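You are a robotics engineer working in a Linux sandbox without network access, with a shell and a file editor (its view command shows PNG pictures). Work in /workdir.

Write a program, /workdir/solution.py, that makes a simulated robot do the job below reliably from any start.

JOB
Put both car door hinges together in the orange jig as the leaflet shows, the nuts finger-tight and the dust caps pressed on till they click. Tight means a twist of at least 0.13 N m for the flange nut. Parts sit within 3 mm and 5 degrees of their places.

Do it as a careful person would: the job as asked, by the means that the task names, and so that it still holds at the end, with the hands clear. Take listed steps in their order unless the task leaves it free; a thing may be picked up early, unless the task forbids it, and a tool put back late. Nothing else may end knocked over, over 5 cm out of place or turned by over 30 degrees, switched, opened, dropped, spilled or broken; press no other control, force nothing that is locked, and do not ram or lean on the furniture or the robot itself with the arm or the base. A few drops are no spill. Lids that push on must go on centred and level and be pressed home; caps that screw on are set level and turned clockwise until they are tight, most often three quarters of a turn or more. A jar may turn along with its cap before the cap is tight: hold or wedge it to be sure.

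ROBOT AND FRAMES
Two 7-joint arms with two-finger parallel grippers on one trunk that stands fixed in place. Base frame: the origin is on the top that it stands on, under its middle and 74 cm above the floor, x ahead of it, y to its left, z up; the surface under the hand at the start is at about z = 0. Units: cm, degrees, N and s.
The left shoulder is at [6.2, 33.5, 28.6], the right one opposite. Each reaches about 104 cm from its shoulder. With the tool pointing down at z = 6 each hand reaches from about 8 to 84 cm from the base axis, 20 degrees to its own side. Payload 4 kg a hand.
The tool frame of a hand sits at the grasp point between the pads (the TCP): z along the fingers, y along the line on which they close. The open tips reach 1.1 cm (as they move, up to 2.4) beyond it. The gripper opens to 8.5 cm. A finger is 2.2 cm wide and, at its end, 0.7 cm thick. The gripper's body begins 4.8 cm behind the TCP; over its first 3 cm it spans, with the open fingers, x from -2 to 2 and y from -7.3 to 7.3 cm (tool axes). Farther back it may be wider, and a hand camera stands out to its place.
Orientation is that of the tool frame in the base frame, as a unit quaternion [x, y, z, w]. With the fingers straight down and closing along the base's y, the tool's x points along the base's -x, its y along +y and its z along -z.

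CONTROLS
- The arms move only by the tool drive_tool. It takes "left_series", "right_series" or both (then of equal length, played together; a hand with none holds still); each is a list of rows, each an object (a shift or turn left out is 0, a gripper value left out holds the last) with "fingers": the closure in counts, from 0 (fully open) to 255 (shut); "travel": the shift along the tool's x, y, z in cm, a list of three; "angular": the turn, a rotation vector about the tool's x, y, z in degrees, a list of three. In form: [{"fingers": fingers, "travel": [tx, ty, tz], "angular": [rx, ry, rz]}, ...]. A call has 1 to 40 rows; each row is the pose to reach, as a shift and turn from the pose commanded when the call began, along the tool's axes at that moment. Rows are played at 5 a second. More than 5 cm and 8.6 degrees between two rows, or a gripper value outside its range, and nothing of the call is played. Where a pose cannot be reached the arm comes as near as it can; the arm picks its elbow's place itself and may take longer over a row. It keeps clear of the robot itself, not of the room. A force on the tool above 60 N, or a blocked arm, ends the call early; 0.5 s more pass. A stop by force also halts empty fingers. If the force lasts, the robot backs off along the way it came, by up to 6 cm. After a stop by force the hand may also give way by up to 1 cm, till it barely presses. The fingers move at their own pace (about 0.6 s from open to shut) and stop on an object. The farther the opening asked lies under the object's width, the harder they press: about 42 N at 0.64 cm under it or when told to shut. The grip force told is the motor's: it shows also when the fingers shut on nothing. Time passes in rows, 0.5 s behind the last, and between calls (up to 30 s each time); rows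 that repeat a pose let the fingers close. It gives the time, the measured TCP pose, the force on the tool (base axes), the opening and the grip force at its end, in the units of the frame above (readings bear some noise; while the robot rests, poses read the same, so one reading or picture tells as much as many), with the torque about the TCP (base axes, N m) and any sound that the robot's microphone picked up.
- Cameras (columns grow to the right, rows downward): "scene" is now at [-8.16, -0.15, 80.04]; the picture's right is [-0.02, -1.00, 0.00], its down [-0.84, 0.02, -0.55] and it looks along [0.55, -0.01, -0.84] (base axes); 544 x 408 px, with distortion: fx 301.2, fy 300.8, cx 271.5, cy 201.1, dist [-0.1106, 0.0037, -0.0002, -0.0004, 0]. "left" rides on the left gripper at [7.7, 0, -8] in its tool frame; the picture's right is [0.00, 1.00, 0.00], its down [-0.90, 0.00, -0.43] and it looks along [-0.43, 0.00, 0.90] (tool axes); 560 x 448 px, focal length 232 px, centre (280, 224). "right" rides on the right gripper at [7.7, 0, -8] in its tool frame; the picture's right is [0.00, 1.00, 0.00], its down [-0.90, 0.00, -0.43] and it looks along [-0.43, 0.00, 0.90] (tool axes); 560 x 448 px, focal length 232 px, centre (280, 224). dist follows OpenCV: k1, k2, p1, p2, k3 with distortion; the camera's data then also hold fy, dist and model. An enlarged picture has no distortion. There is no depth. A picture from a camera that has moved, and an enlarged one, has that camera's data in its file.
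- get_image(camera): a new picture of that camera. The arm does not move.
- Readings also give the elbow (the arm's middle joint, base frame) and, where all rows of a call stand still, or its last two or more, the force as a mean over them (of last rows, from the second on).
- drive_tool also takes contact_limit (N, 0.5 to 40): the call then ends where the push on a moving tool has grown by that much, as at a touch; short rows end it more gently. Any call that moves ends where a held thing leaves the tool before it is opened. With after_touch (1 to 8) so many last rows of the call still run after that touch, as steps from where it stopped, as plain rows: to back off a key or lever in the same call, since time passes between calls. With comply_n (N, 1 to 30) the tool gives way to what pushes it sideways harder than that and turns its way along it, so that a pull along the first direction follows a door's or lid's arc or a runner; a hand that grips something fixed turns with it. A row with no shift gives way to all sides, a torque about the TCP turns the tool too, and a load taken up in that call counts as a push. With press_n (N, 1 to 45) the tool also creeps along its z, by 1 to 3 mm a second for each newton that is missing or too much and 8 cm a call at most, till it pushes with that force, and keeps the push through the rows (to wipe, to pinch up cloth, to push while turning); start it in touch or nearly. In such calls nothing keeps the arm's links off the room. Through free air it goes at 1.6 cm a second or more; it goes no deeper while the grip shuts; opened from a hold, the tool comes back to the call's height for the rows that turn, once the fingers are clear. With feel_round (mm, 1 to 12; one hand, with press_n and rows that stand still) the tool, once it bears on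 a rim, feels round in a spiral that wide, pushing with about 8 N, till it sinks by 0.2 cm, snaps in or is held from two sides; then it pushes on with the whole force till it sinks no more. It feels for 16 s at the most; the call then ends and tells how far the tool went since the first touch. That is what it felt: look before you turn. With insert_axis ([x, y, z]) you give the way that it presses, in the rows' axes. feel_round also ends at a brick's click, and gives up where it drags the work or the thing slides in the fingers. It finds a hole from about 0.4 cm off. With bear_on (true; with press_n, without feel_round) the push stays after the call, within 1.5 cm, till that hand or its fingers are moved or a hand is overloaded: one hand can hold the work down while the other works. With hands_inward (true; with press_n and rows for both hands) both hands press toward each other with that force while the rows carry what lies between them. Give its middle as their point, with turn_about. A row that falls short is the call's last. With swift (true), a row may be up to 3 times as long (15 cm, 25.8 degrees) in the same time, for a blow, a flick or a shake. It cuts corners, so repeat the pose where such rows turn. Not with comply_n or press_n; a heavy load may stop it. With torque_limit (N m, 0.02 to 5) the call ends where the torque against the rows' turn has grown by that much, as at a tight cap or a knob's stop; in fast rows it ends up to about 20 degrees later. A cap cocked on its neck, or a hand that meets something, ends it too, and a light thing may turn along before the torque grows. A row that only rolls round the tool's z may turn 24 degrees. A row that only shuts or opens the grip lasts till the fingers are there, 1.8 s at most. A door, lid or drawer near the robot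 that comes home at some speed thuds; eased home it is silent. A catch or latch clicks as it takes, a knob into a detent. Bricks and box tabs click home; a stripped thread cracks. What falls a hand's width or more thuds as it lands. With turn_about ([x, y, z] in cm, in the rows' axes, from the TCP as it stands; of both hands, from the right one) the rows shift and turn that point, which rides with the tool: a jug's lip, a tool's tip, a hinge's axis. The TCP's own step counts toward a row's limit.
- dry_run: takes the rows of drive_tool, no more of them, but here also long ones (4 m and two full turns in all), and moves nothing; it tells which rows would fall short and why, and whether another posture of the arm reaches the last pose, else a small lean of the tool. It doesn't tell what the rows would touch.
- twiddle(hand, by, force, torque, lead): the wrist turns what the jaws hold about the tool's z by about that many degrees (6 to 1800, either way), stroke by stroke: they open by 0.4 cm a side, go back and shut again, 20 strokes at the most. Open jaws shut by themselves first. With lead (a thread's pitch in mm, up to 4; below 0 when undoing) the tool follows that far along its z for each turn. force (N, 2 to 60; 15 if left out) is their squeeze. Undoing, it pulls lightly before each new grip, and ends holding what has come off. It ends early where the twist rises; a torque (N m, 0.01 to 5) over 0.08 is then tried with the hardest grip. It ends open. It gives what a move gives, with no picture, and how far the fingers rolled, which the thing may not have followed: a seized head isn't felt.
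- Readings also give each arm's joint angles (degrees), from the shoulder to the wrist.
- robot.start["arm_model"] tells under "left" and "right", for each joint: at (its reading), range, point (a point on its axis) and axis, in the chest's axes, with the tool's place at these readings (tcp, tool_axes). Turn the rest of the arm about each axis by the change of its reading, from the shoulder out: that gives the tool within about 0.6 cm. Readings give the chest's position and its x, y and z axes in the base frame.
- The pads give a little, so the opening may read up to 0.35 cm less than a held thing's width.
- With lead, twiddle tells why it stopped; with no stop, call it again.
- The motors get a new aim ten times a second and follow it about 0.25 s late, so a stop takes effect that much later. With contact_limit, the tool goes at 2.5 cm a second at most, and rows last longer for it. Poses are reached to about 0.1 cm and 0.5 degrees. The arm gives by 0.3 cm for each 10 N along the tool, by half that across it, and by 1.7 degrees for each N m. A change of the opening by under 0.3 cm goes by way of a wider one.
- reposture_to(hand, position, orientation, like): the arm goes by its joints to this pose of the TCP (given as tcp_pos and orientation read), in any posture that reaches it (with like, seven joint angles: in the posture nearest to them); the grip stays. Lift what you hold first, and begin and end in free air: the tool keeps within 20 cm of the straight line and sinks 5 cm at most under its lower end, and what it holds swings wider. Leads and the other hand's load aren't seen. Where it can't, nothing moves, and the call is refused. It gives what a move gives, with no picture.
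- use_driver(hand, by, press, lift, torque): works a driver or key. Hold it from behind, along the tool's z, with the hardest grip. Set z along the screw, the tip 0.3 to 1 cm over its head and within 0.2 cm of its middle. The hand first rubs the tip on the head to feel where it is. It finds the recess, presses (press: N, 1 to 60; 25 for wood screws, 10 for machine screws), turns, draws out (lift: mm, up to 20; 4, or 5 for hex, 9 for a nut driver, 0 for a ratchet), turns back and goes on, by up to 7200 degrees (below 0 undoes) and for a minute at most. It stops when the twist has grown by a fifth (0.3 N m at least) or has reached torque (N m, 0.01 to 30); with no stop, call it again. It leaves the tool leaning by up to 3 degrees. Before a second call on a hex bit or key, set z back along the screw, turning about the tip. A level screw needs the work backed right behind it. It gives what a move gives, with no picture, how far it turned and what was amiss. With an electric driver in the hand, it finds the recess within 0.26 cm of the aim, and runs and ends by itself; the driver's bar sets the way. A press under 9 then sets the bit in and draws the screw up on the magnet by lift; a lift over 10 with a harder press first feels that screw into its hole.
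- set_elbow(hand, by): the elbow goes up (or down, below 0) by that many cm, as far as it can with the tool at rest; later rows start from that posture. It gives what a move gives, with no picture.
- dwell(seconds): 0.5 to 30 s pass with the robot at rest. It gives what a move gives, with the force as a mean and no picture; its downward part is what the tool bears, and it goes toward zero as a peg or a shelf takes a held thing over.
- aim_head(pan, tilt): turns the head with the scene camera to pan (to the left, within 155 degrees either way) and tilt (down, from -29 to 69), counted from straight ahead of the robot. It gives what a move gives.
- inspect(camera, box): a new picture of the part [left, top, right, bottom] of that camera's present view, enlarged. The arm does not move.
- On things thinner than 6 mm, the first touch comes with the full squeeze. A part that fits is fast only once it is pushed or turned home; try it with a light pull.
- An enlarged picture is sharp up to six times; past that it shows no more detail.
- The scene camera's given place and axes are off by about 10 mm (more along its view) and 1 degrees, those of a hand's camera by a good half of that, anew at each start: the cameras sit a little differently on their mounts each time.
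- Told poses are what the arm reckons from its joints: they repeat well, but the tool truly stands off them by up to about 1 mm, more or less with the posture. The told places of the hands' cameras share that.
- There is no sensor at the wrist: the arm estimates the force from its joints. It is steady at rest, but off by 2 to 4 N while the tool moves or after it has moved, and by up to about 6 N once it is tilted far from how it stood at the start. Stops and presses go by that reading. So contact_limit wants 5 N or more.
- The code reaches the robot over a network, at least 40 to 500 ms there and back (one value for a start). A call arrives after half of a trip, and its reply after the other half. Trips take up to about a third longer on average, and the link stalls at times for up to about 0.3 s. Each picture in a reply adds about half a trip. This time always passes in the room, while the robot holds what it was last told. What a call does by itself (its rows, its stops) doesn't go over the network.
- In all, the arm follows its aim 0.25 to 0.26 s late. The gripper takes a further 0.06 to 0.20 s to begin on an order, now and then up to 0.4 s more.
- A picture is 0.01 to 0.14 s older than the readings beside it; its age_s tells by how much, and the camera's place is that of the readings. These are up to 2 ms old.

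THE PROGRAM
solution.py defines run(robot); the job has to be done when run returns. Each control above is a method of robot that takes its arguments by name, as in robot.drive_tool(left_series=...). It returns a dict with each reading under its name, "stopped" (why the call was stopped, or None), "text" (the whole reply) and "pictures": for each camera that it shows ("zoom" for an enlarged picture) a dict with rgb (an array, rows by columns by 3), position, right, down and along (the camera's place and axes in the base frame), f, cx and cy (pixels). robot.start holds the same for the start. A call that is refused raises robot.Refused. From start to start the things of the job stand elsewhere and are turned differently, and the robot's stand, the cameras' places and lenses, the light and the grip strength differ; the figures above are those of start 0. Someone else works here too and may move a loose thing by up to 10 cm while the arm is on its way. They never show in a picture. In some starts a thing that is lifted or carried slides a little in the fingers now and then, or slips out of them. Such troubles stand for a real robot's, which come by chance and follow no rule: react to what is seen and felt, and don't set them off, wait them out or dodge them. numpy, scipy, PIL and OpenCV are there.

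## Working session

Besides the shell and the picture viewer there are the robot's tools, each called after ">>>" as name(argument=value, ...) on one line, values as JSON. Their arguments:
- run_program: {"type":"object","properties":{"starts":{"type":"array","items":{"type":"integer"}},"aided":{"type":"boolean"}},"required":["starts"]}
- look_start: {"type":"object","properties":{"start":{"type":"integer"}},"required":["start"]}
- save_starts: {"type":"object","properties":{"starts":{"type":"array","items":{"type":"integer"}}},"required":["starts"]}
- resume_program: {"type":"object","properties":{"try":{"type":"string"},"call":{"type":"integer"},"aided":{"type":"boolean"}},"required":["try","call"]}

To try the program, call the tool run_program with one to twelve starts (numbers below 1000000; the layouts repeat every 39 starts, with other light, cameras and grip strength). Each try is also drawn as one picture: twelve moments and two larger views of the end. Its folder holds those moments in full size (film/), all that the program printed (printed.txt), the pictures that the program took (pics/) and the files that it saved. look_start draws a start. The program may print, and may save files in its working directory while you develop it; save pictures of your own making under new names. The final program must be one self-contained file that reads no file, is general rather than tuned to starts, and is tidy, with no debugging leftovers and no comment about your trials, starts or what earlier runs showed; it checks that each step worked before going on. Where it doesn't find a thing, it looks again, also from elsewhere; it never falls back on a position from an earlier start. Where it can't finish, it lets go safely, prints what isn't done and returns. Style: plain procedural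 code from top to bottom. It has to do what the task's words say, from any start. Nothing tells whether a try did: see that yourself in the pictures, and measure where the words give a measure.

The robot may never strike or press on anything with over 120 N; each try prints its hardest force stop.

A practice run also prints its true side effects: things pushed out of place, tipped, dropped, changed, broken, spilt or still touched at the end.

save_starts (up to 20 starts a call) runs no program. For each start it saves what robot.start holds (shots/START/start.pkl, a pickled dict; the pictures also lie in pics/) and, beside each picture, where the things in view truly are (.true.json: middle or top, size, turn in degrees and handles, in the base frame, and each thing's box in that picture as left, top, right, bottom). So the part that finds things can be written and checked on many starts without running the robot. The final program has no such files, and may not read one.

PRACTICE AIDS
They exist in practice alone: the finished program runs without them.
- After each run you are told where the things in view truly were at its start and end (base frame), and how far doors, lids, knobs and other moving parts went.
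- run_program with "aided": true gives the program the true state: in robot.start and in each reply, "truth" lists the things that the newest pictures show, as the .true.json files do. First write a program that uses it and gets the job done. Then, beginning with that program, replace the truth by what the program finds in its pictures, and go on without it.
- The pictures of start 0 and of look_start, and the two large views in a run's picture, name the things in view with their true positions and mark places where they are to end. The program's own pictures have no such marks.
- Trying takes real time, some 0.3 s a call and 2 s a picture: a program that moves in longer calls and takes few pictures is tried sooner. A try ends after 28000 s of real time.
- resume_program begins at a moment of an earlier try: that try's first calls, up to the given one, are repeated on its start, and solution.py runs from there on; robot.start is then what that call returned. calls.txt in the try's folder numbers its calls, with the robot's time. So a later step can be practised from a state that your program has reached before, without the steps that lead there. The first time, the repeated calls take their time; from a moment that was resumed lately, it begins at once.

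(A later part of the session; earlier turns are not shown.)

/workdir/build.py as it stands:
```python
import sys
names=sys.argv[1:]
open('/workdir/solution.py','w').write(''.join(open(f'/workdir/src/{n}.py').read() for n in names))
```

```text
120 mode ('right flange nut', 1)
738 Trying anew: DROP nut.
934 Trying anew: there was no way to grasp the nut.
1014 Trying anew: there was no way to grasp the nut.
1145 Trying anew: there was no way to grasp the nut.
1200 Trying anew: there was no way to grasp the nut.
1516 Traceback (most recent call last):
  File "solution.py", line 2132, in run
    try: _run(R())
         ~~~~^^^^^
  File "solution.py", line 2049, in run
    install(cell, *to_do(cell)[0])
    ~~~~~~~^^^^^^^^^^^^^^^^^^^^^^^
  File "solution.py", line 2162, in install
    return _install0(cell, name, side, kind, place)
  File "solution.py", line 2076, in g
    r = f(*a, **k)
  File "solution.py", line 2030, in install
    fit(cell, side, place)
    ~~~^^^^^^^^^^^^^^^^^^^
  File "solution.py", line 1881, in fit
    let_go(cell)
    ~~~~~~^^^^^^
  File "solution.py", line 1692, in let_go
    glide(cell, job['hand'], [tool(cell, job['hand']) @ shift(z=-4)], step=2, rest=0)
    ~~~~~^^^^^^^^^^^^^^^^^^^^^^^^^^^^^^^^^^^^^^^^^^^^^^^^^^^^^^^^^^^^^^^^^^^^^^^^^^^^
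  File "solution.py", line 668, in glide
    if command(cell, 'drive_tool', **{hand + '_series': rows}, **options)['stopped']:
       ~~~~~~~^^^^^^^^^^^^^^^^^^^^^^^^^^^^^^^^^^^^^^^^^^^^^^^^^^^^^^^^^^^
  File "solution.py", line 2146, in command
    raise KeyError('time cap')
KeyError: 'time cap'

end 1516.1 real 3203

start 383: the program ran to its end; ended at 1575 s after 628 calls; force stops 0; side effects: none; picture: runs/033_start383/film.png
truly, at the start (base frame, cm): body leaf middle [16.0, -15.5, 2.2], turned 93.0 degrees; blue dotted door leaf middle [41.0, 3.1, 2.0], turned 11.0 degrees; flanged bush middle [17.8, 17.1, 2.0], turned 111.0 degrees; flanged bush middle [19.8, 12.1, 2.0], turned 111.0 degrees; body leaf middle [41.7, -7.7, 2.2], turned -122.0 degrees; yellow dotted door leaf middle [42.0, -28.2, 2.0], turned -145.0 degrees; flanged bush middle [28.3, -38.1, 2.0], turned 75.0 degrees; flanged bush middle [26.9, -43.3, 2.0], turned 75.0 degrees; flange nut middle [25.6, -9.8, 1.5], turned -43.0 degrees; dust cap middle [14.7, 25.0, 0.8], turned -92.0 degrees; dust cap middle [27.5, -29.1, 0.8], turned -131.0 degrees; leaflet middle [61.0, -5.2, 13.3], turned -82.0 degrees; peg board middle [30.2, -41.4, 1.1], turned -105.0 degrees; peg board middle [21.3, 15.6, 1.1], turned -69.0 degrees
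truly, at the end (base frame, cm): body leaf middle [29.5, -15.0, 4.4], turned -90.0 degrees; blue dotted door leaf middle [27.3, -3.5, 5.6], turned -90.0 degrees; flanged bush middle [28.8, -5.0, 4.9], turned 58.0 degrees; body leaf middle [29.5, -5.0, 4.4], turned -91.0 degrees; yellow dotted door leaf middle [27.3, -16.4, 5.6], turned -90.0 degrees; flanged bush middle [28.8, -15.0, 4.9], turned 91.0 degrees; flange nut middle [30.0, 0.0, 1.9], turned 24.0 degrees; dust cap middle [14.7, 25.0, 0.8], turned -92.0 degrees; flange nut middle [28.8, -5.0, 6.0], turned -26.0 degrees; dust cap middle [27.5, -29.1, 0.8], turned -131.0 degrees; peg board middle [21.4, 15.5, 1.1], turned -68.0 degrees; leaflet middle [61.0, -5.2, 13.3], turned -82.0 degrees
101 mode ('left flange nut', -1)
494 Trying anew: DROP nut.
703 Trying anew: the nut is not where it was.
942 Trying anew: no nut was found.
996 Trying anew: a hinge had to be opened for the nut.
1064 Trying anew: there was no way to grasp the nut.
1309 Trying anew: there was no way to grasp the nut.
1377 Trying anew: there was no way to grasp the nut.
1575 Traceback (most recent call last):
  File "solution.py", line 2132, in run
    try: _run(R())
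         ~~~~^^^^^
  File "solution.py", line 2049, in run
    install(cell, *to_do(cell)[0])
    ~~~~~~~^^^^^^^^^^^^^^^^^^^^^^^
  File "solution.py", line 2162, in install
    return _install0(cell, name, side, kind, place)
  File "solution.py", line 2076, in g
    r = f(*a, **k)
  File "solution.py", line 2030, in install
    fit(cell, side, place)
    ~~~^^^^^^^^^^^^^^^^^^^
  File "solution.py", line 1878, in fit
    job['tight'] = tighten(cell, job['hand'])
                   ~~~~~~~^^^^^^^^^^^^^^^^^^^
  File "solution.py", line 1865, in tighten
    return 'twist' in twiddle(cell, hand, 1, 0.2)
                      ~~~~~~~^^^^^^^^^^^^^^^^^^^^
  File "solution.py", line 1858, in twiddle
    stop = command(cell, 'twiddle', hand=hand, by=1800 * way, force=15, torque=torque, lead=PITCH * way)['stopped']
           ~~~~~~~^^^^^^^^^^^^^^^^^^^^^^^^^^^^^^^^^^^^^^^^^^^^^^^^^^^^^^^^^^^^^^^^^^^^^^^^^^^^^^^^^^^^^^
  File "solution.py", line 2146, in command
    raise KeyError('time cap')
KeyError: 'time cap'

end 1574.8 real 3376

start 386: the program ran to its end; ended at 1521 s after 554 calls; force stops 0; side effects: none; picture: runs/033_start386/film.png
truly, at the start (base frame, cm): body leaf middle [10.1, 18.0, 2.2], turned 152.0 degrees; blue dotted door leaf middle [41.8, -7.5, 2.0], turned 0.0 degrees; flanged bush middle [20.3, 28.6, 2.0], turned 120.0 degrees; flanged bush middle [23.0, 23.9, 2.0], turned 120.0 degrees; body leaf middle [42.6, -38.3, 2.2], turned -145.0 degrees; yellow dotted door leaf middle [43.3, -19.7, 2.0], turned 176.0 degrees; flanged bush middle [19.9, -23.7, 2.0], turned 54.0 degrees; flanged bush middle [16.8, -28.1, 2.0], turned 54.0 degrees; flange nut middle [44.7, 40.7, 0.5], turned -33.0 degrees; dust cap middle [42.2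, 30.8, 0.8], turned -137.0 degrees; flange nut middle [20.5, -32.5, 1.3], turned -103.0 degrees; dust cap middle [23.6, -13.1, 0.8], turned -174.0 degrees; leaflet middle [60.4, 10.1, 13.3], turned -83.0 degrees; peg board middle [24.0, 27.6, 1.1], turned -60.0 degrees
truly, at the end (base frame, cm): body leaf middle [29.4, 10.0, 4.4], turned -90.0 degrees; blue dotted door leaf middle [27.2, 11.4, 5.6], turned -90.0 degrees; flanged bush middle [28.8, 10.0, 4.9], turned 120.0 degrees; body leaf middle [29.4, 0.0, 4.4], turned -90.0 degrees; yellow dotted door leaf middle [27.2, -1.5, 5.6], turned -90.0 degrees; flanged bush middle [28.8, 0.0, 4.9], turned -34.0 degrees; flange nut middle [28.8, 10.0, 6.3], turned 94.0 degrees; dust cap middle [42.2, 30.8, 0.8], turned -137.0 degrees; flange nut middle [29.9, 12.8, 5.3], turned -102.0 degrees; dust cap middle [23.6, -13.1, 0.8], turned -174.0 degrees; peg board middle [24.0, 27.4, 1.1], turned -60.0 degrees; leaflet middle [60.4, 10.1, 13.3], turned -83.0 degrees; peg board middle [20.5, -27.5, 1.1], turned -126.0 degrees
102 mode ('right flange nut', -1)
463 Trying anew: stopped in row 13 (right hand): the held thing left the tool; the commanded pose is now the measured one.
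556 Trying anew: the fingers closed to 0.0 cm on the bush.
941 Trying anew: DROP nut.
1112 Trying anew: the nut is not where it was.
1521 y", line 2076, in g
    r = f(*a, **k)
  File "solution.py", line 2029, in install
    jobs[name] = fetch(cell, kind, seat(cell, side, place), attempt % 8 < 6)
                 ~~~~~^^^^^^^^^^^^^^^^^^^^^^^^^^^^^^^^^^^^^^^^^^^^^^^^^^^^^^
  File "solution.py", line 2008, in fetch
    job = pick_up(cell, part, goal) if blocking is None or blocking is part else pick_up(cell, blocking)
          ~~~~~~~^^^^^^^^^^^^^^^^^^
  File "solution.py", line 1661, in pick_up
    dislodge(cell, part)
    ~~~~~~~~^^^^^^^^^^^^
  File "solution.py", line 1621, in dislodge
    take_apart(cell, doors[0]['side'])
    ~~~~~~~~~~^^^^^^^^^^^^^^^^^^^^^^^^
  File "solution.py", line 2143, in take_apart
    return _apart0(cell, side)
  File "solution.py", line 2076, in g
    r = f(*a, **k)
  File "solution.py", line 1921, in take_apart
    take_off(cell, thing['job'], thing['pose'])
    ~~~~~~~~^^^^^^^^^^^^^^^^^^^^^^^^^^^^^^^^^^^
  File "solution.py", line 1906, in take_off
    if job['part']['kind'] != 'nut' or 'come off' in twiddle(cell, job['hand'], -1, 0.8):
                                                     ~~~~~~~^^^^^^^^^^^^^^^^^^^^^^^^^^^^
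  File "solution.py", line 1858, in twiddle
    stop = command(cell, 'twiddle', hand=hand, by=1800 * way, force=15, torque=torque, lead=PITCH * way)['stopped']
           ~~~~~~~^^^^^^^^^^^^^^^^^^^^^^^^^^^^^^^^^^^^^^^^^^^^^^^^^^^^^^^^^^^^^^^^^^^^^^^^^^^^^^^^^^^^^^
  File "solution.py", line 2146, in command
    raise KeyError('time cap')
KeyError: 'time cap'

end 1520.8 real 3201

start 387: the program ran to its end; ended at 1556 s after 521 calls; force stops 0; side effects: none; picture: runs/033_start387/film.png
truly, at the start (base frame, cm): body leaf middle [38.0, 12.1, 2.2], turned 178.0 degrees; blue dotted door leaf middle [12.3, 4.1, 2.0], turned 76.0 degrees; flanged bush middle [23.9, 41.5, 2.0], turned 52.0 degrees; flanged bush middle [20.6, 37.3, 2.0], turned 52.0 degrees; body leaf middle [11.8, -16.9, 2.2], turned 24.0 degrees; yellow dotted door leaf middle [9.7, 14.2, 2.0], turned -16.0 degrees; flanged bush middle [23.8, -12.8, 2.0], turned 71.0 degrees; flanged bush middle [22.0, -17.9, 2.0], turned 71.0 degrees; flange nut middle [21.0, 19.4, 0.5], turned -147.0 degrees; dust cap middle [33.2, 0.9, 0.8], turned 102.0 degrees; flange nut middle [41.7, -24.2, 0.5], turned -1.0 degrees; dust cap middle [30.4, -30.2, 0.8], turned -100.0 degrees; leaflet middle [56.5, 1.8, 13.3], turned -98.0 degrees; peg board middle [24.4, 37.7, 1.1], turned -128.0 degrees; peg board middle [25.5, -16.2, 1.1], turned -109.0 degrees
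truly, at the end (base frame, cm): body leaf middle [24.4, 9.9, 4.4], turned -89.0 degrees; blue dotted door leaf middle [22.2, 11.4, 5.6], turned -90.0 degrees; flanged bush middle [23.8, 0.0, 3.7], turned 46.0 degrees; flanged bush middle [23.8, 9.9, 4.9], turned 57.0 degrees; body leaf middle [24.5, 0.0, 4.4], turned -90.0 degrees; yellow dotted door leaf middle [22.3, -1.5, 5.6], turned -89.0 degrees; flanged bush middle [23.8, 0.0, 4.9], turned 58.0 degrees; flange nut middle [23.8, 9.9, 6.3], turned 168.0 degrees; dust cap middle [33.2, 0.9, 0.8], turned 102.0 degrees; flange nut middle [23.8, 0.0, 5.9], turned -138.0 degrees; dust cap middle [30.4, -30.2, 0.8], turned -100.0 degrees; peg board middle [25.5, -16.2, 1.1], turned -109.0 degrees; peg board middle [24.4, 37.8, 1.1], turned -128.0 degrees; leaflet middle [56.5, 1.8, 13.3], turned -98.0 degrees
109 mode ('left flange nut', -1)
531 Trying anew: DROP nut.
820 Trying anew: there was no way to grasp the nut.
836 Trying anew: the nut is not where it was.
1472 forced take apart
1556 Traceback (most recent call last):
  File "solution.py", line 2132, in run
    try: _run(R())
         ~~~~^^^^^
  File "solution.py", line 2049, in run
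    install(cell, *to_do(cell)[0])
    ~~~~~~~^^^^^^^^^^^^^^^^^^^^^^^
  File "solution.py", line 2157, in install
    take_apart(cell, _D['mode'][1])
    ~~~~~~~~~~^^^^^^^^^^^^^^^^^^^^^
  File "solution.py", line 2143, in take_apart
    return _apart0(cell, side)
  File "solution.py", line 2076, in g
    r = f(*a, **k)
  File "solution.py", line 1921, in take_apart
    take_off(cell, thing['job'], thing['pose'])
    ~~~~~~~~^^^^^^^^^^^^^^^^^^^^^^^^^^^^^^^^^^^
  File "solution.py", line 1906, in take_off
    if job['part']['kind'] != 'nut' or 'come off' in twiddle(cell, job['hand'], -1, 0.8):
                                                     ~~~~~~~^^^^^^^^^^^^^^^^^^^^^^^^^^^^
  File "solution.py", line 1858, in twiddle
    stop = command(cell, 'twiddle', hand=hand, by=1800 * way, force=15, torque=torque, lead=PITCH * way)['stopped']
           ~~~~~~~^^^^^^^^^^^^^^^^^^^^^^^^^^^^^^^^^^^^^^^^^^^^^^^^^^^^^^^^^^^^^^^^^^^^^^^^^^^^^^^^^^^^^^
  File "solution.py", line 2146, in command
    raise KeyError('time cap')
KeyError: 'time cap'

end 1555.5 real 3286

start 389: the program ran to its end; ended at 1450 s after 619 calls; force stops 0; side effects: hinge body is still touched; picture: runs/033_start389/film.png
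truly, at the start (base frame, cm): body leaf middle [32.7, 9.5, 2.2], turned 74.0 degrees; blue dotted door leaf middle [9.7, -8.1, 2.0], turned -68.0 degrees; flanged bush middle [21.3, 35.5, 2.0], turned 122.0 degrees; flanged bush middle [24.1, 31.0, 2.0], turned 122.0 degrees; body leaf middle [38.2, -5.4, 2.2], turned 17.0 degrees; yellow dotted door leaf middle [28.4, -17.9, 2.0], turned -91.0 degrees; flanged bush middle [15.6, -27.0, 2.0], turned 88.0 degrees; flanged bush middle [15.4, -32.4, 2.0], turned 88.0 degrees; flange nut middle [28.4, 16.0, 0.5], turned -100.0 degrees; dust cap middle [18.5, -3.6, 1.8], turned 115.0 degrees; flange nut middle [39.0, -16.3, 0.5], turned 120.0 degrees; dust cap middle [27.1, -40.8, 0.8], turned 65.0 degrees; leaflet middle [59.7, -8.9, 13.3], turned -87.0 degrees; peg board middle [25.0, 34.7, 1.1], turned -58.0 degrees
truly, at the end (base frame, cm): body leaf middle [24.4, 5.0, 4.4], turned -90.0 degrees; blue dotted door leaf middle [22.2, 6.4, 5.6], turned -89.0 degrees; flanged bush middle [23.8, 5.0, 3.7], turned 165.0 degrees; flanged bush middle [23.8, -5.0, 4.9], turned 16.0 degrees; body leaf middle [24.4, -5.0, 4.4], turned -90.0 degrees; yellow dotted door leaf middle [22.2, -6.4, 5.6], turned -91.0 degrees; flanged bush middle [23.8, 5.0, 4.9], turned -26.0 degrees; flange nut middle [23.8, 5.0, 5.9], turned -137.0 degrees; flange nut middle [39.0, -16.3, 0.5], turned 120.0 degrees; peg board middle [25.0, 34.7, 1.1], turned -58.0 degrees; peg board middle [18.2, -29.8, 1.1], turned -92.0 degrees; leaflet middle [59.7, -8.9, 13.3], turned -87.0 degrees
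94 mode ('left upper bush', 1)
152 Trying anew: stopped in row 7 (left hand): the held thing left the tool; the commanded pose is now the measured one.
179 Trying anew: the fingers closed to 0.0 cm on the body.
459 Trying anew: DROP bush.
754 Trying anew: there was no way to grasp the bush.
805 Trying anew: there was no way to grasp the bush.
867 Trying anew: there was no way to grasp the bush.
931 Trying anew: there was no way to grasp the bush.
1450 Traceback (most recent call last):
  File "solution.py", line 2132, in run
    try: _run(R())
         ~~~~^^^^^
  File "solution.py", line 2049, in run
    install(cell, *to_do(cell)[0])
    ~~~~~~~^^^^^^^^^^^^^^^^^^^^^^^
  File "solution.py", line 2162, in install
    return _install0(cell, name, side, kind, place)
  File "solution.py", line 2076, in g
    r = f(*a, **k)
  File "solution.py", line 2026, in install
    if name in jobs and 'on table' not in jobs[name] and confirm(cell, jobs[name], side, place):
                                                         ~~~~~~~^^^^^^^^^^^^^^^^^^^^^^^^^^^^^^^
  File "solution.py", line 1956, in confirm
    let_go(cell)
    ~~~~~~^^^^^^
  File "solution.py", line 1691, in let_go
    grip(cell, job['hand'], job['gap'])
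    ~~~~^^^^^^^^^^^^^^^^^^^^^^^^^^^^^^^
  File "solution.py", line 685, in grip
    command(cell, 'drive_tool', **{hand + '_series': [dict(fingers=counts(gap))]})
    ~~~~~~~^^^^^^^^^^^^^^^^^^^^^^^^^^^^^^^^^^^^^^^^^^^^^^^^^^^^^^^^^^^^^^^^^^^^^^^
  File "solution.py", line 2146, in command
    raise KeyError('time cap')
KeyError: 'time cap'

end 1450.1 real 3283

start 392: the program ran to its end; ended at 1600 s after 542 calls; force stops 0; side effects: none; picture: runs/033_start392/film.png
truly, at the start (base frame, cm): body leaf middle [14.7, 19.3, 2.2], turned 138.0 degrees; blue dotted door leaf middle [43.6, 6.8, 2.0], turned -155.0 degrees; flanged bush middle [29.2, 24.3, 2.0], turned 116.0 degrees; flanged bush middle [31.6, 19.5, 2.0], turned 116.0 degrees; body leaf middle [19.4, 3.2, 2.2], turned 132.0 degrees; yellow dotted door leaf middle [20.1, -19.3, 2.0], turned 92.0 degrees; flanged bush middle [30.5, -26.0, 2.0], turned 103.0 degrees; flanged bush middle [31.7, -31.3, 2.0], turned 103.0 degrees; flange nut middle [29.5, 34.9, 0.5], turned -167.0 degrees; dust cap middle [21.1, 10.9, 0.8], turned 93.0 degrees; flange nut middle [43.6, -9.2, 0.5], turned -114.0 degrees; dust cap middle [21.7, -29.5, 0.8], turned 105.0 degrees; leaflet middle [61.8, 11.1, 13.3], turned -95.0 degrees; peg board middle [33.8, -28.1, 1.1], turned -77.0 degrees; peg board middle [32.8, 23.1, 1.1], turned -64.0 degrees
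truly, at the end (base frame, cm): body leaf middle [29.5, -5.0, 4.4], turned -90.0 degrees; blue dotted door leaf middle [27.2, 6.4, 5.6], turned -90.0 degrees; flanged bush middle [28.7, 5.0, 3.7], turned 134.0 degrees; flanged bush middle [28.8, 5.0, 4.9], turned 79.0 degrees; body leaf middle [29.4, 5.0, 4.4], turned -90.0 degrees; yellow dotted door leaf middle [27.2, -6.5, 5.6], turned -90.0 degrees; flanged bush middle [28.8, -5.0, 4.9], turned 51.0 degrees; flange nut middle [42.0, -6.8, 1.0], turned -28.0 degrees; dust cap middle [21.1, 10.9, 0.8], turned 93.0 degrees; flange nut middle [49.5, -22.0, 0.5], turned 97.0 degrees; dust cap middle [21.7, -29.5, 0.8], turned 105.0 degrees; peg board middle [33.7, -28.0, 1.1], turned -78.0 degrees; leaflet middle [61.8, 11.1, 13.3], turned -95.0 degrees; peg board middle [32.7, 23.0, 1.1], turned -64.0 degrees
104 mode ('right flange nut', -1)
682 Trying anew: DROP nut.
892 Trying anew: the nut is not where it was.
1161 Trying anew: no nut was found.
1448 Trying anew: a hinge had to be opened for the nut.
1593 nstall
    return _install0(cell, name, side, kind, place)
  File "solution.py", line 2076, in g
    r = f(*a, **k)
  File "solution.py", line 2029, in install
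    jobs[name] = fetch(cell, kind, seat(cell, side, place), attempt % 8 < 6)
                 ~~~~~^^^^^^^^^^^^^^^^^^^^^^^^^^^^^^^^^^^^^^^^^^^^^^^^^^^^^^
  File "solution.py", line 2008, in fetch
    job = pick_up(cell, part, goal) if blocking is None or blocking is part else pick_up(cell, blocking)
          ~~~~~~~^^^^^^^^^^^^^^^^^^
  File "solution.py", line 1656, in pick_up
    part, job = approach(cell, part, goal)
                ~~~~~~~~^^^^^^^^^^^^^^^^^^
  File "solution.py", line 1650, in approach
    part, fresh = look_again(cell, hand, part)
                  ~~~~~~~~~~^^^^^^^^^^^^^^^^^^
  File "solution.py", line 1595, in look_again
    found = study(cell, kind, point)
  File "solution.py", line 1263, in study
    hand = aim_at(cell, point, 22, cell['hands'], shun=[view['pose'][:3, 3] for view in views])
  File "solution.py", line 837, in aim_at
    move(cell, hand, way, gap=8.5, rest=3)
    ~~~~^^^^^^^^^^^^^^^^^^^^^^^^^^^^^^^^^^
  File "solution.py", line 678, in move
    stop = glide(cell, hand, poses, **options)
  File "solution.py", line 668, in glide
    if command(cell, 'drive_tool', **{hand + '_series': rows}, **options)['stopped']:
       ~~~~~~~^^^^^^^^^^^^^^^^^^^^^^^^^^^^^^^^^^^^^^^^^^^^^^^^^^^^^^^^^^^
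  File "solution.py", line 2146, in command
    raise KeyError('time cap')
KeyError: 'time cap'

end 1593.4 real 3204
```

```bash
cd /workdir; ls; wc -l src/*.py; cat mk.sh; cat lg.sh
```

```text
__pycache__
build.py
calib0.py
chk.sh
col.py
dev.py
fitdims.py
fitdims2.py
fitdims3.py
fitdims4.py
jigs.pkl
kin.py
lg.sh
lib0.py
lib1.py
mk.sh
mkexp.py
mont.py
pics
runs
shm.py
shots
solution.py
src
src_v1
src_v2
src_v3
src_v4
src_v5
src_v6
src_v7
st.py
start0
t.py
t0.py
t_256.py
t_c.py
t_cov.py
t_fit.py
t_flip.py
t_h.py
t_jig.py
t_mc.py
t_near.py
t_one.py
t_plan.py
t_r.py
t_real.py
t_scan.py
t_seq.py
t_sh.py
t_shade.py
t_st.py
t_st2.py
t_st3.py
t_tum.py
t_view.py
tri.py
wall.py
   135 src/a_base.py
    77 src/b_forms.py
   211 src/c_vision.py
    51 src/d_find.py
   370 src/e_arm.py
    87 src/f_setup.py
   373 src/g_scan.py
   271 src/h_plan.py
   480 src/i_do.py
    38 src/x_collect.py
    80 src/x_dev.py
    31 src/x_drop.py
    29 src/x_exp.py
     2 src/x_n.py
    38 src/x_ta.py
    29 src/x_track.py
  2302 total
#!/bin/bash
cd /workdir && python3 build.py a_base b_forms c_vision d_find e_arm f_setup g_scan h_plan i_do "$@" && python3 -c "import ast;ast.parse(open('/workdir/solution.py').read())" && wc -l solution.py
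#!/bin/bash
grep -n "INSTALL\|>>\|plan \|held \|fitted\|lower ->\|studied\|STOP\|dry" runs/$1*/log.txt | sed 's/J \[[^]]*\]//' | cut -c1-${2:-170}
```

```bash
cd /workdir; cat src/i_do.py
```

```text
# ---------------------------------------------------------------- picking up and setting down

def look_again(cell, hand, part):
    """Looks at the surroundings of a part and then closely at it; gives it as it lies now, and whether the hand is still over it.

    A part is studied from several sides if it lies aslant, fits poorly or has been missed by the fingers before."""
    kind, point = part['kind'], middle(part['kind'], part['pose'])
    for span in (60, 18):
        scan(cell, snap(cell, hand, point, span))
    for found in near(loose(cell, kind), point, 15)[:1]:
        moved = norm(middle(kind, found['pose']) - point)
        missed = any(norm(grasp[:3, 3] - point) < 4 for _, grasp in cell['failed'])
        doubtful = 'studied' not in found and (aslant(found['pose']) or aslant(part['pose']) or found.get('share', 0) < 0.46 or missed)
        if (found is not part or found.pop('confirmed', False)) and (moved > 5 or not doubtful):
            return found, moved < 2
        cell['things'], point = without(cell['things'], found), middle(kind, found['pose'])
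    cell['lost'][kind] = point
    found = study(cell, kind, point)
    if found is None:
        raise RuntimeError(f'the {kind} is not where it was')
    return found, False


def shove(cell, part, hand, path):
    """Slides a part toward the open with the shut fingertips."""
    way = shift(*path[2][:3, 3] - path[1][:3, 3])
    cell['failed'].append((hand, path[2]))
    travel(cell, hand, path[0], gap=0)
    glide(cell, hand, [path[1]], step=0.3, contact_limit=6)
    start = tool(cell, hand) @ shift(z=0.1)
    glide(cell, hand, [start, way @ start], step=0.3, contact_limit=15)
    pose = shift(*0.8 * (tool(cell, hand) - start)[:2, 3]) @ part['pose']
    cell['things'] = [*without(cell['things'], part), dict(kind=part['kind'], pose=pose)]
    glide(cell, hand, [tool(cell, hand) @ shift(z=-7)], step=2, rest=0)


def dislodge(cell, part):
    """Gets at a part that the fingers cannot grasp: shoves it or, if that does not help, opens the hinge that it has fallen into."""
    centre, (hand, path) = middle(part['kind'], part['pose']), plan_shove(cell, part)
    doors = near(hung_doors(cell), centre, 6)
    if hand and not (doors and sum(norm(pose[:3, 3] - centre) < 8 for _, pose in cell['failed']) > 3):
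        shove(cell, part, hand, path)
    elif doors:
        take_apart(cell, doors[0]['side'])


def approach(cell, part, goal):
    """Brings a hand over a part and looks closely, till a plan holds: for its goal, or else for a better place on the table.

    Gives the part as it lies, and the plan or None."""
    up = goal[2, :3] if goal is not None else np.array([0, 0, -1 if part['kind'] == 'bush' and lean(part['pose']) > 90 else 1])
    fresh = False
    for attempt in range(10):
        job = (goal is not None and plan_fit(cell, part, goal)) or plan_hop(cell, part, up)
        if job is None:
            seen = fresh or (attempt > 0 and 'studied' in part)
            hand = None if seen else aim_at(cell, middle(part['kind'], part['pose']), 20, cell['hands'])
            if hand is None:
                break
        else:
            hand, hover = job['hand'], above(job['grasp'], HOVER)
            cell['failed'].append((hand, job['grasp']))
            onward = route(hand, shift(z=4) @ job['grasp'], shift(z=5) @ job['place'], load(job), without(cell['things'], part))
            if not onward or not route(hand, parked(hand), hover, load(None), cell['things']):
                continue
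            change = inv(tool(cell, hand)) @ hover
            if fresh and norm(change[:3, 3]) < 3 and lean(change) < 22 and norm(rotvec(change)) < 50:
                if in_reach(cell, hand, [hover, job['grasp'], *onward, job['place']]):
                    return part, job
                continue
            travel(cell, hand, hover, gap=8.5)
            cell['failed'].pop()
        part, fresh = look_again(cell, hand, part)
    return part, None


def pick_up(cell, part, goal=None):
    """Grasps a part and lifts it. If there is no way to, a neighbour is grasped to be set aside, or else the part is dislodged."""
    part, job = approach(cell, part, goal)
    if job is None:
        neighbours = near(without(loose(cell), part, *loose(cell, 'board')), middle(part['kind'], part['pose']), 9)
        if goal is not None and neighbours:
            return pick_up(cell, neighbours[0])
        dislodge(cell, part)
        raise RuntimeError(f"there was no way to grasp the {part['kind']}")
    hand = job['hand']
    move(cell, hand, [above(job['grasp'], HOVER), above(job['grasp'], 4.5)], gap=job['gap'], rest=3)
    if lower(cell, hand, job['grasp']) > 0.2:
        raise RuntimeError(f"the fingers met something above the {part['kind']}")
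    gap = grip(cell, hand, 0)
    if not job['width'] - 0.5 < gap < job['width'] + 0.2 or gap < 0.3:
        grip(cell, hand, job['gap'])
        raise RuntimeError(f"the fingers closed to {gap} cm on the {part['kind']}")
    cell['failed'].pop()
    cell['things'], cell['held'], cell['sought'][part['kind']] = without(cell['things'], part), job, 0
    job['shut'], job['first hold'] = gap, job['hold']
    move(cell, hand, [shift(z=4) @ tool(cell, hand)], step=2, rest=0)
    return job


def still_held(cell):
    job = cell['held']
    return job is not None and reading(cell, job['hand'], 'finger_gap') > max(0.25, 0.6 * job['shut'])


def check_held(cell):
    if not still_held(cell):
        raise RuntimeError(f"the {cell['held']['part']['kind']} has left the fingers")


def let_go(cell):
    """Opens the fingers a little and draws the hand back."""
    job, cell['held'] = cell['held'], None
    grip(cell, job['hand'], job['gap'])
    glide(cell, job['hand'], [tool(cell, job['hand']) @ shift(z=-4)], step=2, rest=0)


def set_down(cell, place):
    """Sets the held part on the table at this pose of the tool, and notes how it should come to rest."""
    job = cell['held']
    travel(cell, job['hand'], shift(z=5) @ place)
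    if lower(cell, job['hand'], place, 6) > 1.2:
        cell['unexplained'].append(place[:3, 3] * [1, 1, 0])
        raise RuntimeError('something is in the way on the table')
    check_held(cell)
    kind, pose, job['on table'] = job['part']['kind'], place @ job['hold'], True
    if kind in ROUND:
        job['gap'] = 3.6
    let_go(cell)
    if kind == 'bush' or pose[2, 2] > 0.4 or (kind in ROUND and pose[2, 2] < -0.4):
        pose = levelled(kind, pose, pose[2, 2] < 0.4)
    cell['things'].append(dict(kind=kind, pose=shift(z=-carry(pose, FORMS[kind]['hull'])[:, 2].min()) @ pose))


def recover(cell):
    """Leaves the working hand empty and in free air; a part that it still holds goes back on the table."""
    hand, job = cell['working'], cell['held']
    if hand is None:
        return
    spot = carry(tool(cell, hand), (0, 0, 2)) * [1, 1, 0]
    if tool(cell, hand)[2, 3] < 13:
        rise(cell, hand, min(6, 13 - tool(cell, hand)[2, 3]), step=1.5)
    for _ in range(3):
        if still_held(cell):
            kind, pose = job['part']['kind'], job['part']['pose']
            goals = resting_places(cell, hand, kind, [shift(*-pose[:3, 3]) @ pose], pose[2, :3])
            place = best_place(cell, job, goals, cell['things'])[1]
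            try:
                set_down(cell, shift(z=0.1) @ job['grasp'] if place is None else place)
            except RuntimeError:
                spot = carry(tool(cell, hand), (0, 0, 2)) * [1, 1, 0]
                rise(cell, hand, 5, step=1.5)
    if cell['held']:
        cell['lost'][job['part']['kind']], cell['dropped'], cell['held'] = spot, spot, None
        grip(cell, hand, job['gap'])


# ---------------------------------------------------------------- seeing the parts in the fingers and on the hinges

def sight_held(cell, view):
    """Measures how the part sits in the fingers. They centre it, so what it seems to lie to one side corrects the camera."""
    job = cell['held']
    hand, form = job['hand'], FORMS[job['part']['kind']]
    pinch = tool(cell, hand) @ shift(z=fingertip(job['width']) - 0.5)
    start = inv(pinch) @ tool(cell, hand) @ job['first hold']
    fingers = shape(gripper(reading(cell, hand, 'finger_gap') + 0.1)[1:], 9)
    fits = []
    for slide in (0.02, 0.22, 0.45, 0.7):
        for tilts in ((0,), (-16, -11, -6, 6, 11, 16)):
            first = inv(pinch) @ hunt(view, form, [pinch @ shift(z=slide) @ turn(y=tilt) @ start for tilt in tilts], 0.5, 0.025)[0][1]
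            seen = view | dict(covers=[(fingers, tool(cell, hand) @ shift(y=(first @ inv(start))[1, 3]), 0.08)])
            six = settle(lambda six: [(seen, form, pinch @ nudge(six) @ first, ())], (0.05, 0.05, 0.01, 0.2, 0.5, 0.5), (0.04, 0.03, 0.02))
            moved = nudge(six) @ first @ inv(start)
            share = support(seen, form, pinch @ moved @ start)[0]
            fits.append((share - 0.35 * slide - 0.3 * abs(moved[0, 3]) - 0.012 * lean(moved), len(fits), share, moved))
    _, _, share, moved = max(fits)
    if share > 0.33 and abs(moved[1, 3]) < 0.35:
        job['hold'] = inv(tool(cell, hand)) @ pinch @ shift(y=-moved[1, 3]) @ moved @ start
        cell['trim'][hand] = cell['trim'][hand] @ shift(-moved[1, 3])
        view['pose'] = view['pose'] @ shift(-moved[1, 3])


def sight_pin(cell, view, side, blind):
    """Measures where the pin of a hinge stands, though this (shape, pose, margin) may hide some of it; its parts go along."""
    if not fitted(cell, side):
        return
    body = fitted(cell, side)[0]
    others = screens(without(cell['things'], body), body['pose'][:3, 3]) + [blind]
    poses = [refit([view], FORMS['body'], shift(x, y) @ body['pose'], (0.1, 0.1, 0, 0, 0, 1), (0.08, 0.04, 0.03), others)
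             for x in (0, -0.15, 0.15) for y in (0, -0.15, 0.15)]
    pose = max(poses, key=lambda pose: support(view, FORMS['body'], pose, others)[0])
    finer = refit([view], FORMS['tip'], pose, (0.08, 0.08, 0, 0, 0, 0), (0.06, 0.03, 0.02), others)
    share, count = support(view, FORMS['tip'], finer, others)
    pose = finer if share > 0.5 and count > 35 else pose
    for thing in fitted(cell, side)[1:]:
        thing['pose'] = shift(*pose[:3, 3] - body['pose'][:3, 3]) @ thing['pose']
    body['pose'] = pose


def sight_fitted(cell, view, kind, goal):
    """The pose of a part that sits at its goal on a hinge or is stuck above it, or None if the view shows none there."""
    form, centre = FORMS[kind], middle(kind, goal)
    others = screens(cell['things'], centre)
    seated = [goal @ turn(z=spin) for spin in (range(0, 60, 10) if kind == 'nut' else (0,))]
    tilts = [np.eye(4)] + [turn(*carry(turn(z=way), (tilt, 0, 0))) for tilt in (10, 22) for way in range(0, 360, 45)]
    highest = 1.7 if kind == 'body' else 7.0 - carry(goal, form['hull'])[:, 2].min()
    stuck = [shift(*centre + (0, 0, height)) @ tilt @ shift(*-centre) @ pose
             for height in np.arange(0.3, highest, 0.35) for tilt in tilts for pose in seated[::2]]
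    best = 0.52 if kind == 'cap' else 0.38, None
    for poses, reach, handicap in ((seated, 0.3, 0), (stuck, 0.5, 0.12)):
        for _, pose in hunt(view, form, poses, reach, 0.03)[:4] if best[0] < 0.6 else []:
            pose = refit([view], form, pose, (0.08, 0.08, 0.06, 1, 1, 2), (0.08, 0.04, 0.03), others)
            if colour_odds(cell, view, kind, pose):
                best = max(best, (support(view, form, pose, others)[0] - handicap, pose), key=lambda pair: pair[0])
    return best[1]


# ---------------------------------------------------------------- fitting parts

def aligned(cell, goal):
    """The tool pose that puts the held part at its goal; a round part keeps its heading."""
    job = cell['held']
    now = tool(cell, job['hand'])
    part = now @ job['hold']
    spin = rotvec(goal @ inv(part))
    if job['part']['kind'] in ROUND:
        spin = np.degrees(np.cross(part[:3, 2], goal[:3, 2]))
    spin[:2] *= norm(spin[:2]) > 2
    return shift(*goal[:3, 3]) @ turn(*spin) @ shift(*-part[:3, 3]) @ now


def feel(cell, hand, target, slack):
    """Feels round for the way in with the held part, and tells whether the tool then gets down to the target."""
    command(cell, 'drive_tool', **{hand + '_series': [{}] * 3}, press_n=9, feel_round=4)
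    above = tool(cell, hand)[2, 3] - target[2, 3]
    return above <= slack or lower(cell, hand, shift(z=-0.15 - above) @ tool(cell, hand)) - 0.15 <= slack


def probe(cell, hand, target, slack):
    """Like feel, but lifts the part from place to place, since rubbing would cock a cap."""
    for aside in ((-0.12, 0), (0.12, 0), (0, -0.12), (0, 0.12)):
        place = target @ shift(*aside)
        move(cell, hand, [shift(z=0.9) @ place], step=0.5)
        if lower(cell, hand, shift(z=-0.15) @ place) - 0.15 <= slack:
            return True
    return False


def insert(cell, side, place):
    """Lines the held part up by sight over its place on a hinge, and lowers it there, feeling for the way in if need be.

    A nut goes as far as the start of the thread, a cap as far as its catch."""
    job = cell['held']
    hand, kind = job['hand'], job['part']['kind']
    start = shift(z=dict(nut=0.8, cap=0.28).get(kind, 0)) @ place
    height = (5.8 if kind == 'body' else 9.0) - carry(place, FORMS[kind]['hull'])[:, 2].min()
    hover = shift(z=height - 0.25 * (place[2, 2] < 0)) @ job['place']
    for attempt in range(3):
        travel(cell, hand, hover)
        check_held(cell)
        view = snap(cell, hand, middle(kind, tool(cell, hand) @ job['hold']) - (0, 0, 2), 9 if kind in ROUND else 14)
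        sight_held(cell, view)
        sight_pin(cell, view, side, (FORMS[kind], tool(cell, hand) @ job['hold'], 0.1))
        target = aligned(cell, seat(cell, side, start))
        for drop in (0.6, 1.2):
            move(cell, hand, [shift(z=hover[2, 3] - drop - target[2, 3]) @ target], rest=0)
        slack = dict(nut=0.2, cap=0.1 + 0.08 * attempt).get(kind, 0.45)
        found = lower(cell, hand, shift(z=-0.15) @ target) - 0.15 <= slack
        check_held(cell)
        found = found or (probe if kind == 'cap' else feel)(cell, hand, target, slack)
        check_held(cell)
        if found:
            return
        rise(cell, hand, hover[2, 3] - tool(cell, hand)[2, 3], step=1.5)
    raise RuntimeError(f'the {kind} does not go in')


def twiddle(cell, hand, way, torque):
    """Turns the nut between the fingers clockwise (1) or back (-1), and tells what stopped that."""
    for _ in range(5):
        stop = command(cell, 'twiddle', hand=hand, by=1800 * way, force=15, torque=torque, lead=PITCH * way)['stopped']
        if stop:
            return stop
    return ''


def tighten(cell, hand):
    return 'twist' in twiddle(cell, hand, 1, 0.2)


def press(cell, hand, force):
    command(cell, 'drive_tool', **{hand + '_series': [{}] * 10}, press_n=force)


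def fit(cell, side, place):
    """Puts the held part on a hinge, tightens a nut, presses a cap home, and lets go."""
    job = cell['held']
    cell['clicked'], cell['lost'][job['part']['kind']] = False, seat(cell, side, place)[:3, 3]
    insert(cell, side, place)
    if job['part']['kind'] == 'nut':
        job['tight'] = tighten(cell, job['hand'])
    if job['part']['kind'] == 'cap':
        press(cell, job['hand'], 18)
    let_go(cell)


def hover_over(cell, job):
    travel(cell, job['hand'], shift(z=HOVER) @ job['place'], gap=8.5)


def take_hold(cell, job, pose):
    """Grasps the part of a job once more, where it sits on the hinge below the hand."""
    hand, kind = job['hand'], job['part']['kind']
    grasp = shift(*middle(kind, pose) - middle(kind, job['place'] @ job['hold'])) @ job['place']
    move(cell, hand, [shift(z=4.5) @ grasp], gap=job['gap'] + 0.3, rest=4)
    if lower(cell, hand, grasp) > 0.4:
        raise RuntimeError(f'the fingers met something above the {kind}')
    if grip(cell, hand, 0) < 0.6 * job['shut']:
        grip(cell, hand, job['gap'])
        raise RuntimeError(f'the fingers missed the {kind}')
    cell['held'] = job


def take_off(cell, job, pose):
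    """Takes a part off the hinge below the hand and sets it on the table; a nut is turned back until it has come off."""
    for _ in range(3):
        take_hold(cell, job, pose)
        job['tight'] = False
        if job['part']['kind'] != 'nut' or 'come off' in twiddle(cell, job['hand'], -1, 0.8):
            return recover(cell)
        let_go(cell)
        hover_over(cell, job)
    raise RuntimeError('the nut does not come off')


def take_apart(cell, side):
    """Takes the nut and the door leaf off a hinge again; the upper bush stays in the leaf."""
    for thing in reversed(fitted(cell, side)[2:]):
        if thing['kind'] == 'bush':
            cell['things'] = without(cell['things'], thing)
        else:
            hover_over(cell, thing['job'])
            cell['things'] = without(cell['things'], thing)
            take_off(cell, thing['job'], thing['pose'])


def press_cap(cell, job, pose):
    """Presses on the top of a cap with the shut fingertips."""
    touch = job['place'].copy()
    touch[:3, 3] = carry(pose, (0, 0, 1.65)) + (0, 0, fingertip(0))
    move(cell, job['hand'], [shift(z=2.5) @ touch], gap=0, rest=4)
    lower(cell, job['hand'], touch)
    press(cell, job['hand'], 30)
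    rise(cell, job['hand'], 4, step=2)


def confirm(cell, job, side, place):
    """Looks at the hinge that a part was brought to, and tells whether that is home and fast.

    A nut that is still loose is turned on, a cap pressed on, and a part that is stuck goes back to the table."""
    hand, kind = job['hand'], job['part']['kind']
    for attempt in range(4):
        hover_over(cell, job)
        view = snap(cell, hand, middle(kind, seat(cell, side, place)), 14)
        sight_pin(cell, view, side, (FORMS[kind], seat(cell, side, place), 0.1))
        goal = seat(cell, side, place)
        pose = goal if kind == 'cap' and cell['clicked'] else sight_fitted(cell, view, kind, goal)
        if pose is None:
            return False
        off, fast = inv(goal) @ pose, dict(nut=job.get('tight'), cap=cell['clicked']).get(kind, True)
        if fast and norm(off[:3, 3]) < 0.35 and lean(off) < 5:
            cell['things'].append(dict(kind=kind, pose=goal @ shift(*off[:2, 3]) @ turn(z=heading(off)), side=side, job=job))
            return True
        if kind == 'cap' and attempt == 0:
            press_cap(cell, job, pose)
        elif kind == 'nut' and not fast and lean(off) < 8 and attempt < 2:
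            take_hold(cell, job, pose)
            job['tight'] = tighten(cell, hand)
            let_go(cell)
        else:
            take_off(cell, job, pose)
            return False
    raise RuntimeError(f'the {kind} does not get home')


# ---------------------------------------------------------------- the job

# From this many seconds on, a step that keeps failing is given up.
PATIENCE = 3300


def in_the_way(cell):
    """A loose part that lies where the hinges will stand, or where they would keep the fingers from it."""
    ghosts = [dict(kind=kinds[side > 0], pose=seat(cell, side, place)) for _, kinds, place in STEPS for side in (-1, 1)]
    for part in loose(cell):
        if part['kind'] != 'board' and (np.abs(carry(inv(cell['jig']['pose']), middle(part['kind'], part['pose']))[:2] - (0, 2.9)) < (14, 7)).all():
            hull = carry(part['pose'], FORMS[part['kind']]['hull'])
            touches = any((hull @ planes[:, :3].T + planes[:, 3]).max(1).min() < 0.2 for _, _, planes in columns(ghosts))
            if (touches and hull[:, 2].max() > 2.1) or not plan(cell, part, (part['pose'][None], np.zeros(1)), ghosts=ghosts):
                return part
    return None


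def seek(cell, kind, goal):
    """Searches the table and the jig for a missing part. After two searches in vain, a hinge is opened that may hide it."""
    doors = near(hung_doors(cell), cell['dropped'], np.inf) if kind in ROUND and cell['sought'][kind] >= 2 and not loose(cell, kind) else []
    cell['sought'][kind] += 1
    if doors:
        cell['sought'][kind], cell['lost'][kind], cell['dropped'] = 0, doors[0]['pose'][:3, 3], doors[-1]['pose'][:3, 3]
        take_apart(cell, doors[0]['side'])
    centre = cell['lost'].get(kind, goal[:3, 3])
    search(cell, [kind], centre, 12 if kind in cell['lost'] else 45)
    for spot in sorted(carry(cell['jig']['pose'], [(x, 3, 0) for x in (0, -7, 7)]), key=lambda spot: norm(spot - centre)):
        if missing(cell, kind):
            study(cell, kind, spot)
    if doors:
        raise RuntimeError(f'a hinge had to be opened for the {kind}')


def fetch(cell, kind, goal, tidy):
    """Gets a part of this kind into a hand in a grasp that suits its goal, by way of the table where it needs another one.

    With tidy, parts that are in the way of the hinges are set aside first."""
    for _ in range(10):
        if missing(cell, kind):
            seek(cell, kind, goal)
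        if not loose(cell, kind):
            raise RuntimeError(f'no {kind} was found')
        part = min(loose(cell, kind), key=lambda part: norm(part['pose'][:3, 3] - goal[:3, 3]) - 100 * part['pose'][2, 2] * goal[2, 2])
        blocking = in_the_way(cell) if tidy else None
        job = pick_up(cell, part, goal) if blocking is None or blocking is part else pick_up(cell, blocking)
        if 'direct' in job:
            return job
        set_down(cell, job['place'])
    raise RuntimeError(f'the {kind} does not come to stand the right way up')


def to_do(cell):
    """The steps of the leaflet that are still open, each as its name, the hinge, the kind of part and the part's place."""
    return [(f"{'left' if side < 0 else 'right'} {name}", side, kind, place) for k, (name, kinds, place) in enumerate(STEPS)
            for side, kind in zip((-1, 1), kinds) if len(fitted(cell, side)) <= k]


def install(cell, name, side, kind, place):
    """Gets a part home on its hinge, trying anew after a mishap; leaves off if an earlier step has to be done again."""
    jobs = cell['jobs']
    for attempt in range(20):
        try:
            if name in jobs and 'on table' not in jobs[name] and confirm(cell, jobs[name], side, place):
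                return
            jobs.pop(name, None)
            jobs[name] = fetch(cell, kind, seat(cell, side, place), attempt % 8 < 6)
            fit(cell, side, place)
        except (RuntimeError, cell['robot'].Refused) as mishap:
            print(f'Trying anew: {mishap}.')
            recover(cell)
        if to_do(cell)[0][0] != name:
            return
        if attempt > 2 and cell['told']['clock'] > PATIENCE:
            break
    raise RuntimeError(f'the {name} could not be fitted')


def run(robot):
    cell = new_cell(robot)
    try:
        for view in set_up(cell):
            scan(cell, view)
        search(cell, STOCK, cell['jig']['pose'][:3, 3], 45)
        for _ in range(28):
            if to_do(cell):
                install(cell, *to_do(cell)[0])
    except (RuntimeError, robot.Refused) as mishap:
        print(f'Stopped: {mishap}.')
        recover(cell)
    if cell['working']:
        park(cell, cell['working'])
    print('Not done: ' + ', '.join(name for name, *_ in to_do(cell)) if to_do(cell) else 'Both hinges are together.')
```

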